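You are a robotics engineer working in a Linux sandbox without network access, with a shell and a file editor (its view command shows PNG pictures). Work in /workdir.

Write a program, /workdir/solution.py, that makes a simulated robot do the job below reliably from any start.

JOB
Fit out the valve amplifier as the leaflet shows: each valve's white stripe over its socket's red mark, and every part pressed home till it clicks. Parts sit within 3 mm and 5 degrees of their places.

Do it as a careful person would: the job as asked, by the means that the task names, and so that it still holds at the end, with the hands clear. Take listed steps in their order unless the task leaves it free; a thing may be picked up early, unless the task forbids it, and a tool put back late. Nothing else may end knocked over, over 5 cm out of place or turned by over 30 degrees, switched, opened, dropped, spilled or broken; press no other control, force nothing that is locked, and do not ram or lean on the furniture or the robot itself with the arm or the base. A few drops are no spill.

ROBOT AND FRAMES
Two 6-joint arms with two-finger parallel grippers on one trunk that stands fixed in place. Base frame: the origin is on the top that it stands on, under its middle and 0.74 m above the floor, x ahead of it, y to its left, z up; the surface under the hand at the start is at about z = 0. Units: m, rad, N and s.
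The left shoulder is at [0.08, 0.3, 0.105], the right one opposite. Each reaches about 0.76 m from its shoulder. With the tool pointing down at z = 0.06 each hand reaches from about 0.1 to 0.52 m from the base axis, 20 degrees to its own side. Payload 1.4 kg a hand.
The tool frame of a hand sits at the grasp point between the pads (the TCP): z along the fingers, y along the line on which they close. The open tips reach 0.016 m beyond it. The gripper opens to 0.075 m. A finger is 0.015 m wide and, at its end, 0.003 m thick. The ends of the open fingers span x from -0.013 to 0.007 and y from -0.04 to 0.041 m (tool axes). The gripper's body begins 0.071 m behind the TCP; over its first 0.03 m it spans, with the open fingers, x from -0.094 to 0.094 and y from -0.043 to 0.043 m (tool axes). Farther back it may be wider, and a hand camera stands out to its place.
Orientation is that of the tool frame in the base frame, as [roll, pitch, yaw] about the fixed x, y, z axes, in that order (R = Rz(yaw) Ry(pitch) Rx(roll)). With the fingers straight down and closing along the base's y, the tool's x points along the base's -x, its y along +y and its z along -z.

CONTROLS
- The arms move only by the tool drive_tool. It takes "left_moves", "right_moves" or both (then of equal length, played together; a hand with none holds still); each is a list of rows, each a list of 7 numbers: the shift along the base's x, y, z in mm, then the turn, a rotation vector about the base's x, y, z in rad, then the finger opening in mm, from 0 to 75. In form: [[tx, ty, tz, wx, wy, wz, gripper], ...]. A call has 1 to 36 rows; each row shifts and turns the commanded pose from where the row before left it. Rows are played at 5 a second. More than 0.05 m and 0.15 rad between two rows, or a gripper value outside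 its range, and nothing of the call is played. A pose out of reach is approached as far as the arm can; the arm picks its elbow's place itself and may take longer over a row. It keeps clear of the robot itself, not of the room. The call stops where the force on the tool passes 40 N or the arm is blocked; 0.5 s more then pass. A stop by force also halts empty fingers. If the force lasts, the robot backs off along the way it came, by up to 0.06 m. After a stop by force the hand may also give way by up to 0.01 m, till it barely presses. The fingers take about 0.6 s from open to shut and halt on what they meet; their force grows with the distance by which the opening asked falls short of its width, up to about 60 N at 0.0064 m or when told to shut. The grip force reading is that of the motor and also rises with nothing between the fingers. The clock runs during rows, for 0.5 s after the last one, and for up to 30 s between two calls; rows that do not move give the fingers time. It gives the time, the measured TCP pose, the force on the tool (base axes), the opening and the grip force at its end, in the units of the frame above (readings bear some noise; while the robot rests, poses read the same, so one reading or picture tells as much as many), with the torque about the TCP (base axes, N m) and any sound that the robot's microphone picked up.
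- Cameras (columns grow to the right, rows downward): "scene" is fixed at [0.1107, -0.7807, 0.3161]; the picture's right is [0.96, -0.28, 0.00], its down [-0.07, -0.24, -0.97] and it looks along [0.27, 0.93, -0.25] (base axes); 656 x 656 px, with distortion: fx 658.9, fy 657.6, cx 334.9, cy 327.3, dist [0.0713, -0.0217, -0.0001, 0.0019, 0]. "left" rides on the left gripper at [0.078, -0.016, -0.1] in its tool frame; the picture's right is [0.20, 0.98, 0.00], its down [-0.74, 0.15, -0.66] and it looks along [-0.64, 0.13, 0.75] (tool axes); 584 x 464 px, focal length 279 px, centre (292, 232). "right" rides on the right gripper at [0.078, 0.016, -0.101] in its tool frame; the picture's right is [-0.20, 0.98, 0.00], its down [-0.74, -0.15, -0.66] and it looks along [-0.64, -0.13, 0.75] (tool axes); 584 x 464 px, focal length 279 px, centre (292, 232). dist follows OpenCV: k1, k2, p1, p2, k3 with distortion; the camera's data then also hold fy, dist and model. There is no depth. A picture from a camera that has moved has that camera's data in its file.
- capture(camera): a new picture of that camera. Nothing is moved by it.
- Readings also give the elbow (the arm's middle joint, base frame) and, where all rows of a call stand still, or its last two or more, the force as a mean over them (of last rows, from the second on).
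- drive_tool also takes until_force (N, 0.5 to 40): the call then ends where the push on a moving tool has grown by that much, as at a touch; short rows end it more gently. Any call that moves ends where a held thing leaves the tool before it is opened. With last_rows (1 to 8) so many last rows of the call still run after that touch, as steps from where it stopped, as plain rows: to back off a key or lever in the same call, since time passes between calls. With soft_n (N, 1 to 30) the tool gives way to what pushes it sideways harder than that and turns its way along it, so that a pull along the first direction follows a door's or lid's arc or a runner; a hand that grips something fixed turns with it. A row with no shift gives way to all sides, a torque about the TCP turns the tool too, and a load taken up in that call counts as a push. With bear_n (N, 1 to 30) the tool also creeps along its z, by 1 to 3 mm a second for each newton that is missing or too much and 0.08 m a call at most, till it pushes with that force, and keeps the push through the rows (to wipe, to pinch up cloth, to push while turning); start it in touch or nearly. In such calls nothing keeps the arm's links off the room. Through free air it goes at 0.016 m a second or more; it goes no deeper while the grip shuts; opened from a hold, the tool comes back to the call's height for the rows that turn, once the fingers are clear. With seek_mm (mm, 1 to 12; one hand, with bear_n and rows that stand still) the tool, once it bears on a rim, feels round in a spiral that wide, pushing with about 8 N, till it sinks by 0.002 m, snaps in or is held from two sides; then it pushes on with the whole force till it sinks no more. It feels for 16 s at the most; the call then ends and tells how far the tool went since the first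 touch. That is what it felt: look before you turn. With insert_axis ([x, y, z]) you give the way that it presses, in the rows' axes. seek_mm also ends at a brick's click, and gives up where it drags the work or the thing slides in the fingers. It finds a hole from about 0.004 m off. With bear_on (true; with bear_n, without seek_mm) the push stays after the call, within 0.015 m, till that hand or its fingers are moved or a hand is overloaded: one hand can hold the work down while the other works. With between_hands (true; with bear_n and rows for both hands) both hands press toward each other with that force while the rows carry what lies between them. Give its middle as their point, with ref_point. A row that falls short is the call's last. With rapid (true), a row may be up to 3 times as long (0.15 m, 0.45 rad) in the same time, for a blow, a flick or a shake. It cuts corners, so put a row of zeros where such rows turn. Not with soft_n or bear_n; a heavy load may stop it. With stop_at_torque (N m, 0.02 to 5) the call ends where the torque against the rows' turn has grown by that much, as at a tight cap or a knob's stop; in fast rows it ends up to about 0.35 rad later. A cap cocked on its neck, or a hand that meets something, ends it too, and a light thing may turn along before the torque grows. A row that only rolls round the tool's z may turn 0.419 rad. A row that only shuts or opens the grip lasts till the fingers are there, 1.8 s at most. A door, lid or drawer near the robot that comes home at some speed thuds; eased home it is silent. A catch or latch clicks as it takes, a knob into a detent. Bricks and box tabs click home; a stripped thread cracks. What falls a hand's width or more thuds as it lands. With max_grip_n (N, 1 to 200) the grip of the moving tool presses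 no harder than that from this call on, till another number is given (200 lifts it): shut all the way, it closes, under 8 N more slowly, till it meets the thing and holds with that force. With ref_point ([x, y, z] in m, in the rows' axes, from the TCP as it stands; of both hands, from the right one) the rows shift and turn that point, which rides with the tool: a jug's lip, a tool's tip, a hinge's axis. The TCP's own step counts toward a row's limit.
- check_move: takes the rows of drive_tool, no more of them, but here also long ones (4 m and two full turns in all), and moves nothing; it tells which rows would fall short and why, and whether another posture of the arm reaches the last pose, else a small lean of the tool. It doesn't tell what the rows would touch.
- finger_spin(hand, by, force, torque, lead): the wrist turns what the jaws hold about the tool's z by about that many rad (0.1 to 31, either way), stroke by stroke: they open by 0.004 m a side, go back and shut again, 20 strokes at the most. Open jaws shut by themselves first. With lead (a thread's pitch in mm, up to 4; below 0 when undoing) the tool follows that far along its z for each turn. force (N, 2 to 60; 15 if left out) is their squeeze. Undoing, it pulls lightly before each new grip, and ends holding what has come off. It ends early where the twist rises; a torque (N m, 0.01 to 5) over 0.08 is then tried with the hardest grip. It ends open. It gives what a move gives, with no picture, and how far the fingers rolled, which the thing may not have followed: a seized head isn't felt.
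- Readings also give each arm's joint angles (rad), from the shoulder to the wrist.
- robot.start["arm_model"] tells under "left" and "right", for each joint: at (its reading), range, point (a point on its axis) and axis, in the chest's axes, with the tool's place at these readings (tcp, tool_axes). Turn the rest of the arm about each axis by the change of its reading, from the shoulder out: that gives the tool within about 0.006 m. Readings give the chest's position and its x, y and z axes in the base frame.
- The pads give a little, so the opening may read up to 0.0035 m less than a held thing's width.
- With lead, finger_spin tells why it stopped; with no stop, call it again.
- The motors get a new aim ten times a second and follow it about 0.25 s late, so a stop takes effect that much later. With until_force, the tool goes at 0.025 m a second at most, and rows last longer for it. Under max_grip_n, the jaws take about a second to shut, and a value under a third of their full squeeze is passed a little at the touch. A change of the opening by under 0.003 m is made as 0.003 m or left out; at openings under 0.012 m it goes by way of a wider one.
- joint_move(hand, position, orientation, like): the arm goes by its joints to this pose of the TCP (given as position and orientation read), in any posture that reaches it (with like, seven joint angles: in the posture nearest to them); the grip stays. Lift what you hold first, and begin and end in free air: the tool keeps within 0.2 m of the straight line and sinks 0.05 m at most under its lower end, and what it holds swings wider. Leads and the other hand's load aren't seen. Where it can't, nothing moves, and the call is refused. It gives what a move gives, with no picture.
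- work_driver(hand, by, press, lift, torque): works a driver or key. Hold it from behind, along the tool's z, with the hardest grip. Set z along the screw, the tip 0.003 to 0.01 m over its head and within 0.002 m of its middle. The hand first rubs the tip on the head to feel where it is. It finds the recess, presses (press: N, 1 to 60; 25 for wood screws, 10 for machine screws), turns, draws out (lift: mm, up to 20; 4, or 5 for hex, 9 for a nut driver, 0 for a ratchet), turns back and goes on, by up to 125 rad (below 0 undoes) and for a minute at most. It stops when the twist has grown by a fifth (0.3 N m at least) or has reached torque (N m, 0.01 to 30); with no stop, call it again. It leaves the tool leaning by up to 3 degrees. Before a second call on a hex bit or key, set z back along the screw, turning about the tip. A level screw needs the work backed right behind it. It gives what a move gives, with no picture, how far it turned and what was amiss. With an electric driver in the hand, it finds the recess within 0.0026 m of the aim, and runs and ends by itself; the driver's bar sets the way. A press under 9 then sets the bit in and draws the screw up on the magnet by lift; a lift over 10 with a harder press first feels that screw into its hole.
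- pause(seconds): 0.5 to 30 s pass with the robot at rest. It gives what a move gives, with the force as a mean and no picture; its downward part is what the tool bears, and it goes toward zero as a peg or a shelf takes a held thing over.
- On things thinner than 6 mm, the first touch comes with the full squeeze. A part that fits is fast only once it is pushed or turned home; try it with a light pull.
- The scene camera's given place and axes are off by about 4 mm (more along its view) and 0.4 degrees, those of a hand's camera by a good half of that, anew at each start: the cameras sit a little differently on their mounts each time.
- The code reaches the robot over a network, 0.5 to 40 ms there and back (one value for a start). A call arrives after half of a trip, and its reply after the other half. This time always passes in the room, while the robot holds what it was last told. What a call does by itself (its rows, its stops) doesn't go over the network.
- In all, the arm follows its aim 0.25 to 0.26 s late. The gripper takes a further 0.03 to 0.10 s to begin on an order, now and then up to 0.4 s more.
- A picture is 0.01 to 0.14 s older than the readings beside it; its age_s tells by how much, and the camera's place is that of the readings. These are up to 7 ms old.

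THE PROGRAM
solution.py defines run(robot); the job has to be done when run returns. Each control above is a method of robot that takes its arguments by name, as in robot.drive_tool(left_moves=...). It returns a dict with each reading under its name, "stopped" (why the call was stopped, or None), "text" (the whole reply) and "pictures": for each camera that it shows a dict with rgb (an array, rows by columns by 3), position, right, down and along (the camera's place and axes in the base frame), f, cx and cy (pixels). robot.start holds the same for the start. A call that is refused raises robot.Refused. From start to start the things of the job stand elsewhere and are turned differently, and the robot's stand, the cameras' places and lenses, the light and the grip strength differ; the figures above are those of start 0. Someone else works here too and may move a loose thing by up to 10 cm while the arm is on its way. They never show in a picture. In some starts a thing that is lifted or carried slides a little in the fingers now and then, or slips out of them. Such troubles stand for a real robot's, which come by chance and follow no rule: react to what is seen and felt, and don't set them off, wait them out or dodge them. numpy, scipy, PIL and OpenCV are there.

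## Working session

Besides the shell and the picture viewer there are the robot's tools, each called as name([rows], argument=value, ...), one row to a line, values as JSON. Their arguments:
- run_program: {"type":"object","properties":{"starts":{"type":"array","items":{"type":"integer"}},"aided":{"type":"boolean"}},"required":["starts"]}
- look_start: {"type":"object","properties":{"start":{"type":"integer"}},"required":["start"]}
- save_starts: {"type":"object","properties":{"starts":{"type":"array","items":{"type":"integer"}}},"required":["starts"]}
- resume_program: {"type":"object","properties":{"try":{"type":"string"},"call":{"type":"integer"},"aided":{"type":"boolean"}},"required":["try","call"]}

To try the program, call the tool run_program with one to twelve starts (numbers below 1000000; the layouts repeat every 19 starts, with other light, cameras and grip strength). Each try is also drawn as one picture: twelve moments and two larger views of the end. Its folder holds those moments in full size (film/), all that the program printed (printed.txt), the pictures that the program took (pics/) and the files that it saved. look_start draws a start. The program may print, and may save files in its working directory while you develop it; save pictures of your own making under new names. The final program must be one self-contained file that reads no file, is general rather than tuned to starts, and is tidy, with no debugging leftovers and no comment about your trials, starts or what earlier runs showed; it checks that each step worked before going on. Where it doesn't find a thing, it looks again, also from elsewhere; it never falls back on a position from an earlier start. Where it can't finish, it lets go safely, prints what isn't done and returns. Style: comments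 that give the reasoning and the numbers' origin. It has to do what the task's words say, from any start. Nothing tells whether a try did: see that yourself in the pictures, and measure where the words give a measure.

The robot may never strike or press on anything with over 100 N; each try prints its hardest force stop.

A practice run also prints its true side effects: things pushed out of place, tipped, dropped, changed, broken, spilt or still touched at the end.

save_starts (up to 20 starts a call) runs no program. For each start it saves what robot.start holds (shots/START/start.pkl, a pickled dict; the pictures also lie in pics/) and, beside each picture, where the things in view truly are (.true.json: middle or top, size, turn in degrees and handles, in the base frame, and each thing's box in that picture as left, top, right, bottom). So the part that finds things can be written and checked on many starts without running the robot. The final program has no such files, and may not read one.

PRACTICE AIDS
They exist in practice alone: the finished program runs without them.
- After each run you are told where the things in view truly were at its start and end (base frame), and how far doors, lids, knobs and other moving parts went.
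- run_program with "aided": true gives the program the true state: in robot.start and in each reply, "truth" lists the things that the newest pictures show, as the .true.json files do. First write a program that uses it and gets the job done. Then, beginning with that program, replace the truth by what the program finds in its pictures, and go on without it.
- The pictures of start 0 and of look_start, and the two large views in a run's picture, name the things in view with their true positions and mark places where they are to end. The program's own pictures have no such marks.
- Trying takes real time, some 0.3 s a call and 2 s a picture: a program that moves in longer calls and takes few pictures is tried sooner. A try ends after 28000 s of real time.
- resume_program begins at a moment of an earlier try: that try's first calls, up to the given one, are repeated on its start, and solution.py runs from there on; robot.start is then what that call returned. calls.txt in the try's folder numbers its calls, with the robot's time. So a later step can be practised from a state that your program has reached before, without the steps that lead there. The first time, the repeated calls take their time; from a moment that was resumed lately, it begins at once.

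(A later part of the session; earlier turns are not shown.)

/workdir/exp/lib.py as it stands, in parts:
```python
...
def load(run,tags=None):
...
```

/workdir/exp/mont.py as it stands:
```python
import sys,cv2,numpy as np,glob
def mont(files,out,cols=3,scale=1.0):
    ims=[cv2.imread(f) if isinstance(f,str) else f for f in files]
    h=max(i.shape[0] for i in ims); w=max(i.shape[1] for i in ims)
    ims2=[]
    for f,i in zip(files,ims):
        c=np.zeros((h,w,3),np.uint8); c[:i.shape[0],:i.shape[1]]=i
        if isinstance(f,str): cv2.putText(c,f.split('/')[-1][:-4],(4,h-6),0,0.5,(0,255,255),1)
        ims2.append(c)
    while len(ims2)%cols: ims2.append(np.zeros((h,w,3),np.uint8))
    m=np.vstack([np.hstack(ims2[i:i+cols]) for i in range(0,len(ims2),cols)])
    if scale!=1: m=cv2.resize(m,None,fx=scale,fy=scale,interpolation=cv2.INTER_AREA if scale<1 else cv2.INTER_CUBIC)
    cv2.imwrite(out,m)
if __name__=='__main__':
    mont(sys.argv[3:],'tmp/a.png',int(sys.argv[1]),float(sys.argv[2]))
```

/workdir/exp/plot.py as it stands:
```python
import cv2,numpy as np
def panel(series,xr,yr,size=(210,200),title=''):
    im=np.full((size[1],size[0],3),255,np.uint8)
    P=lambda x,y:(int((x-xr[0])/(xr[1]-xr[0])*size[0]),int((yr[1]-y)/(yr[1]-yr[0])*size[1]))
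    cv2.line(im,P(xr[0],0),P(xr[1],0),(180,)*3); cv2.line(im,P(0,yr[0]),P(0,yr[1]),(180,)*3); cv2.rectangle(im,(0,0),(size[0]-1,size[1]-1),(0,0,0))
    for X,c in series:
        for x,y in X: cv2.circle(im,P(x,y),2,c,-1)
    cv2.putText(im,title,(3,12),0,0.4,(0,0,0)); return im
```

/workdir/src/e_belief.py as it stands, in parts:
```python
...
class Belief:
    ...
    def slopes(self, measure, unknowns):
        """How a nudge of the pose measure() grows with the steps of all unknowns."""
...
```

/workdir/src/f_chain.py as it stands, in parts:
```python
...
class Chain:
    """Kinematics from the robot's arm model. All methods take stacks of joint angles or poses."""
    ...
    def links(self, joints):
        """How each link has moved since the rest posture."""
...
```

View /workdir/tmp/a.png

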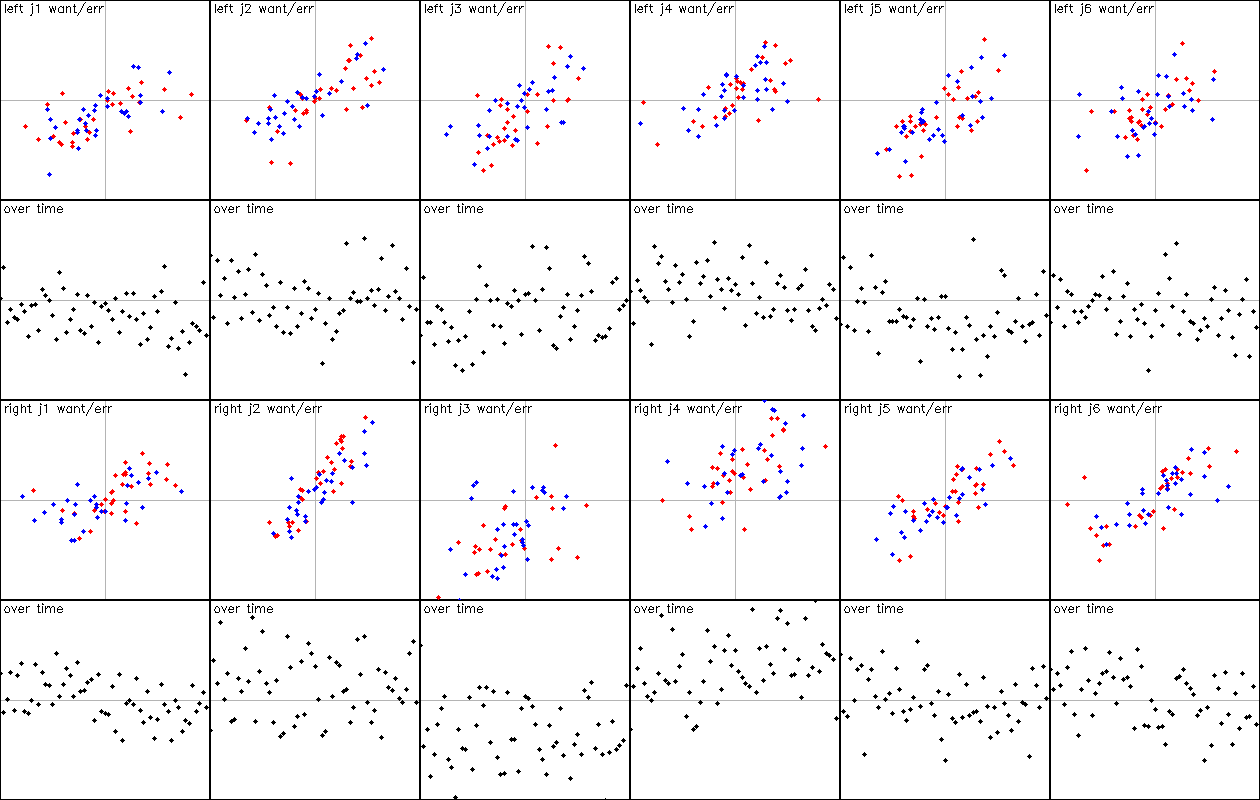

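```bash
cd /workdir && cat > exp/fr3.py <<'EOF'
from lib import *
from plot import panel
np.set_printoptions(precision=2,suppress=True,linewidth=220)
D0=pickle.load(open('runs/014_start10/servo.pkl','rb')); st=pickle.load(open('shots/10/start.pkl','rb'))
rows=[]
for h in ('left','right'):
    ch=Chain(st,h); D=[d for d in D0 if d[0]==h]
    A0,A1,R0=(np.array([d[i] for d in D])*1e3 for i in (2,3,4)); R1=np.array([d[5][1] for d in D])*1e3; R1a=np.array([d[5][0] for d in D])*1e3
    J=ch.slopes(ch.links(R1.mean(0)/1e3))
    E=A1-R1; dR=R1-R0; dA=A1-A0
    print(h,'first vs second reading',((R1-R1a)@J).std(0))
    res=np.zeros_like(E)
    for j in range(6):
        X=np.c_[np.ones(len(E)),np.tanh(dA[:,j]/4),dA[:,j],(A0-R0)[:,j]]
        c=np.linalg.lstsq(X,E[:,j],rcond=None)[0]; res[:,j]=E[:,j]-X@c; print(j+1,c,'res %.1f'%res[:,j].std())
    C=res@J; print('cart residual mm, mrad',C.std(0),'raw',(E@J).std(0))
    print('autocorr',np.array([np.corrcoef((E@J)[1:,i],(E@J)[:-1,i])[0,1] for i in range(6)]))
    rows.append(np.hstack([panel([(np.c_[np.arange(60),(E@J)[:,j]],(0,0,0))],(0,60),(-4,4) if j<3 else (-15,15),title='xyzXYZ'[j]+' over time') for j in range(6)]))
    rows.append(np.hstack([panel([(np.c_[(dA@J)[:,j],(E@J)[:,j]],(0,0,0))],(-10,10) if j<3 else (-40,40),(-4,4) if j<3 else (-15,15),title='xyzXYZ'[j]+' vs move') for j in range(6)]))
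cv2.imwrite('tmp/a.png',np.vstack(rows))
EOF
python3 exp/fr3.py; python3 - <<'EOF'
import pickle
M=pickle.load(open('/workdir/runs/013_start10/moves.pkl','rb')); print(M[30][2]['text'])
EOF
```

```text
left first vs second reading [0.11 0.2  0.17 0.84 0.86 1.03]
1 [-1.65  2.25  0.02  0.19] res 2.3
2 [0.33 1.63 0.12 0.23] res 2.5
3 [-1.23  2.27  0.06  0.38] res 3.0
4 [0.97 1.4  0.08 0.19] res 2.7
5 [-1.79 -1.45  0.35  0.31] res 2.9
6 [-1.3   2.14  0.03  0.06] res 2.9
cart residual mm, mrad [0.67 0.57 0.82 2.11 2.81 2.26] raw [1.14 0.91 1.43 3.69 5.16 3.12]
autocorr [ 0.3  -0.12 -0.02  0.17 -0.14 -0.18]
right first vs second reading [0.17 0.19 0.17 0.73 0.9  0.83]
1 [-0.05  3.03 -0.04  0.34] res 2.2
2 [ 1.91 -0.09  0.43  0.2 ] res 2.2
3 [-3.44  1.23  0.1   0.34] res 4.2
4 [3.19 1.84 0.07 0.37] res 3.6
5 [-0.18  1.37  0.17  0.35] res 2.3
6 [0.01 3.03 0.03 0.3 ] res 2.5
cart residual mm, mrad [0.64 0.66 0.9  2.33 3.01 2.16] raw [0.81 1.14 1.62 4.81 4.86 3.31]
autocorr [-0.13  0.04 -0.03 -0.16 -0.03  0.  ]
time: 78.0
left_position: [0.2798, 0.1375, 0.1143]
left_orientation: [-3.128, 0.539, -2.856]
left_wrist_force: [1.4, -0.9, 0.4]
left_mean force: [0.09, -0.56, 0.12]
left_moment: [0.0, 0.0, 0.0]
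left_gripper_width: 0.0456
left_finger_force: 0.0
left_joint angles: [0.787, -0.182, 0.0, 2.049, 0.981, 2.032, 1.0]
left_elbow: [0.0402, 0.3201, 0.3652]
right_position: [0.2583, -0.4012, 0.2709]
right_orientation: [-3.098, 0.539, 2.749]
right_wrist_force: [0.3, 0.1, 0.1]
right_mean force: [0.5, -0.22, 0.31]
right_moment: [0.02, -0.04, 0.0]
right_gripper_width: 0.0751
right_finger_force: 0.2
right_joint angles: [-0.452, -0.344, 0.0, 1.538, 1.408, 1.585, -0.051]
right_elbow: [-0.002, -0.27, 0.3541]
left joints allow a turn about the tool's z of: [3.316, -1.047]
chest position: [0.0002, 0.0001, 0.105]
chest axes: [[1.0, 0.0, 0.0], [0.0, 1.0, 0.0], [0.0, 0.0, 1.0]]
```

View /workdir/tmp/a.png

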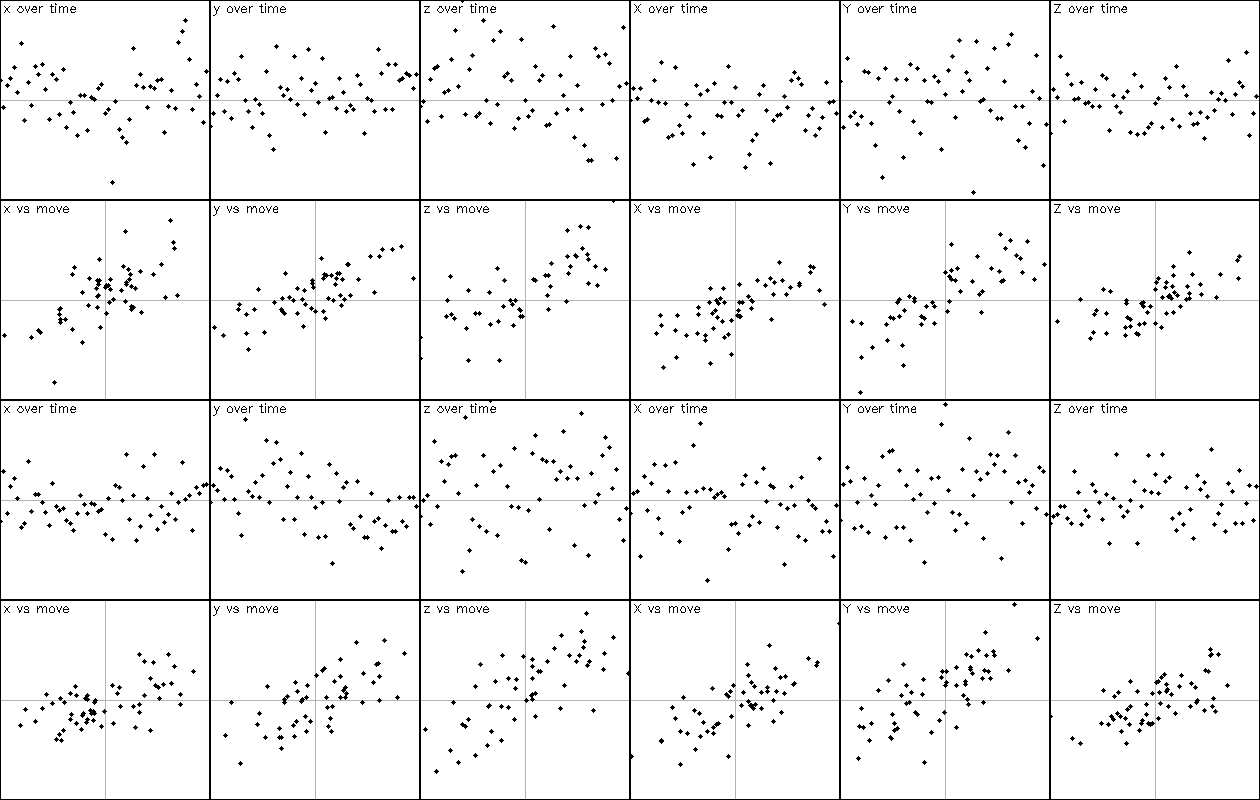

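```bash
cd /workdir && sed -n '291,403p' runs/013_start10/log.txt | grep -v "^  #[0-9]* l 10 " | sed 's/sur \[[^]]*\]//' | cut -c1-170 | grep -v "l amplifier.*y-45"; python3 exp/mont.py 2 0.55 runs/013_start10/ov_091.jpg runs/013_start10/ov_171.jpg runs/013_start10/ov_208.jpg runs/013_start10/$(ls runs/013_start10 | grep ov_ | tail -3 | head -1)
```

```text
===== second guard left cost 0.6 tilt 50 heading -70 seat 330
  #243 l 15 [ 487.2 -134.7  166. ] F [0.3 0.  1.7] w71.7 
  see #244 l guard 0.67 152   [ 479.8 -144.8    3.8] y-90.2 l0.2  | T [ 480. -145.    4.  120.] -90.0 0
  #245 l 4 [ 482.2 -132.1  125.7] F [-7.5  5.9 -2.6] w71.7 
  #246 l 2 [ 482.4 -135.3  112.6] F [ 1.2 -1.2  0.1] w71.7 
  see #247 l guard 0.63 313   [ 480.  -145.1    3.9] y-89.9 l0.2  | T [ 480. -145.    4.  120.] -90.0 0
  #253 l 2 [ 482.  -135.9  107.4] F [-0.4  0.2  0.1] w49.0 
  #254 l 4 [ 481.5 -135.4  137.6] F [-8.1  5.4 -4.3] w49.0 
  see #255 l guard 0.65 260   [ 477.1 -144.7   35.6] y-89.8 l1.1 rel [200.2 -49.2  -8.1] y-44.8 l1.0 | T [ 479. -143.   35.  152.] -90.0 1
  #256 l 13 [368.9  39.1 273.4] F [-4.1  0.8 -3.2] w49.0 
  see #257 l guard 0.62 247   [367.4  31.  171.4] y-94.9 l0.7 rel [ -2.4  -2.4 126.4] y-49.9 l0.5 | T [366.  33. 171. 288.] -95.0 1
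  see #261 l guard 0.59 238   [370.9  30.4 160.4] y-94.9 l0.5 rel [  0.5  -0.3 115.4] y-49.8 l0.2 | T [370.  32. 160. 277.] -95.0 1
  #262 l 17 [371.9  37.9 168.7] F [ 1.4 -1.4  0.4] w49.0 
  see #263 l guard 0.52 124   [372.3  31.6  65.3] y-94.9 l0.5 rel [ 1.3  1.4 20.2] y-49.8 l0.2 | T [371.  32.  66. 183.] -95.0 1
  #268 l 22 [371.   39.  163.5] F [-1.   0.7  3. ] w49.0 
  see #269 l guard 0.51 117   [372.7  32.3  60.4] y-95.0 l0.5 rel [ 1.2  2.2 15.2] y-49.8 l0.4 | T [371.  33.  62. 179.] -95.0 1
  #270 l 3 [369.2  38.5 167.3] F [-1.   0.7 -2. ] w49.0 
  see #271 l guard 0.50 116   [371.   33.   63.5] y-94.9 l0.4 rel [-0.6  1.5 18.3] y-49.7 l0.0 | T [369.  33.  65. 182.] -95.0 1
  #277 l 22 [368.9  39.5 163.6] F [0.3 0.3 4.5] w49.0 
  see #278 l guard 0.50 112   [371.   33.1  60.5] y-94.6 l0.4 rel [-0.7  1.5 15.4] y-49.5 l0.4 | T [369.  34.  62. 179.] -95.0 1
  #279 l 3 [368.1  39.  170.1] F [-0.1  0.2 -1.7] w49.0 
  see #280 l guard 0.53 122   [370.4  33.3  66.4] y-94.7 l0.4 rel [-1.2  1.3 21.2] y-49.5 l0.2 | T [368.  34.  68. 185.] -95.0 1
  #286 l 22 [369.1  38.8 163.5] F [0.7 0.6 5. ] w49.0 
  see #287 l guard 0.49 110   [370.9  32.4  60.4] y-95.0 l0.5 rel [-0.2  1.1 15.2] y-49.8 l0.2 | T [369.  33.  62. 179.] -95.0 1
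  #288 l 3 [369.1  38.3 170.7] F [-1.4  1.1 -1.2] w49.0 
  see #289 l guard 0.54 125   [371.   31.7  66.8] y-95.2 l0.2 rel [ 0.3  0.7 21.6] y-50.0 l0.2 | T [369.  33.  68. 185.] -95.0 1
  #292 l 22 [368.7  39.3 163.3] F [ 0.9 -0.2  4.9] w49.0 
  see #293 l guard 0.49 112   [370.7  32.8  60.3] y-95.0 l0.4 rel [-0.7  1.2 15.1] y-49.8 l0.2 | T [369.  34.  62. 179.] -95.0 1
  #294 l 3 [368.2  38.6 169.2] F [-1.3  0.9 -1.1] w49.0 
  see #295 l guard 0.53 122   [370.   32.8  65.5] y-95.1 l0.4 rel [-1.2  0.8 20.3] y-49.9 l0.1 | T [368.  34.  67. 184.] -95.0 1
  #299 l 22 [369.5  39.5 163.5] F [-1.6  0.8  2.5] w49.0 
  see #300 l guard 0.49 112   [371.   32.2  60.4] y-95.0 l0.2 rel [-0.   1.1 15.2] y-49.8 l0.2 | T [369.  33.  62. 178.] -95.0 1
  #301 l 3 [368.6  39.4 170.4] F [-0.9  0.8 -1.2] w49.0 
  see #302 l guard 0.53 123   [370.3  32.5  66.6] y-95.1 l0.2 rel [-0.7  0.9 21.3] y-49.8 l0.2 | T [368.  34.  68. 185.] -95.0 1
  #307 l 22 [368.1  38.1 163.3] F [1.4 0.2 4.7] w49.0 
  see #308 l guard 0.47 103   [370.   31.1  60.2] y-95.0 l0.1 rel [ 0.1 -0.4 15. ] y-49.7 l0.3 | T [368.  32.  62. 178.] -95.0 0
  #309 l 3 [368.4  38.9 170.1] F [-2.1 -0.4 -0.7] w49.0 
  see #310 l guard 0.51 116   [368.9  32.3  66.2] y-95.0 l0.6 rel [-1.5 -0.3 21. ] y-49.8 l0.5 | T [367.  33.  67. 184.] -95.0 1
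  #312 l 22 [369.7  39.8 163.4] F [1.  0.  4.5] w49.0 
  see #313 l guard 0.50 114   [371.6  32.9  60.4] y-94.9 l0.6 rel [-0.1  2.1 15.1] y-49.6 l0.4 | T [369.  34.  62. 179.] -95.0 1
  #314 l 3 [370.5  38.7 168.2] F [-4.4  1.  -2.9] w49.0 
  see #315 l guard 0.52 121   [371.3  31.8  64.4] y-95.1 l0.5 rel [ 0.6  1.1 19.2] y-49.8 l0.1 | T [369.  32.  66. 183.] -95.0 1
  #321 l 22 [369.1  39.1 163.7] F [1.1 0.2 5.9] w49.0 
  see #322 l guard 0.50 114   [371.   32.9  60.7] y-95.1 l0.5 rel [-0.5  1.7 15.4] y-49.8 l0.3 | T [369.  34.  62. 179.] -95.0 1
  #323 l 5 [370.3  41.6 162.2] F [ 0.2  0.9 10.8] w49.0 
  #324 l 5 [370.2  42.  160.8] F [-0.   1.  15.6] w49.0 
  #325 l 5 [368.7  43.5 157.6] F [-1.2  2.2 18.8] w49.0 
  #326 l 5 [369.1  46.  151.4] F [-1.8  1.5 23.6] w49.0 
  #327 l 5 [371.1  41.8 155.5] F [-0.7  2.5 31.2] w48.6 {'stopped': 'stopped in row 5 (left hand): the force on the tool passed its limit at 40 N (the readings are from a
  #328 l 9 [369.6  40.8 148.7] F [ 0.1 -0.8 -0.4] w48.6 
  #329 l 3 [370.4  41.2 143.5] F [ 0.4 -0.6  0. ] w48.6 
  see #330 l guard 0.23 41 BAD  [370.4  37.5  40.9] y-95.0 l2.3 rel [-4.1  4.3 -4.3] y-49.7 l1.9 | T [370.  33.  50. 167.] -98.0 1
  #331 l 2 [367.8  45.1 137.9] F [ 0.1 -0.1  0.1] w58.5 
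  #332 l 5 [364.4  50.8 167.1] F [-0.1  0.2  0.2] w58.5 
clicked False
===== balance knob left cost 1.4 tilt 0 heading -61 seat 260
  #333 l 15 [370.5 130.7 134. ] F [ 2.6 -1.3  0.4] w46.9 {'stopped': 'stopped in row 4 (left hand): the held thing left the tool; the commanded pose is now the measured o
```

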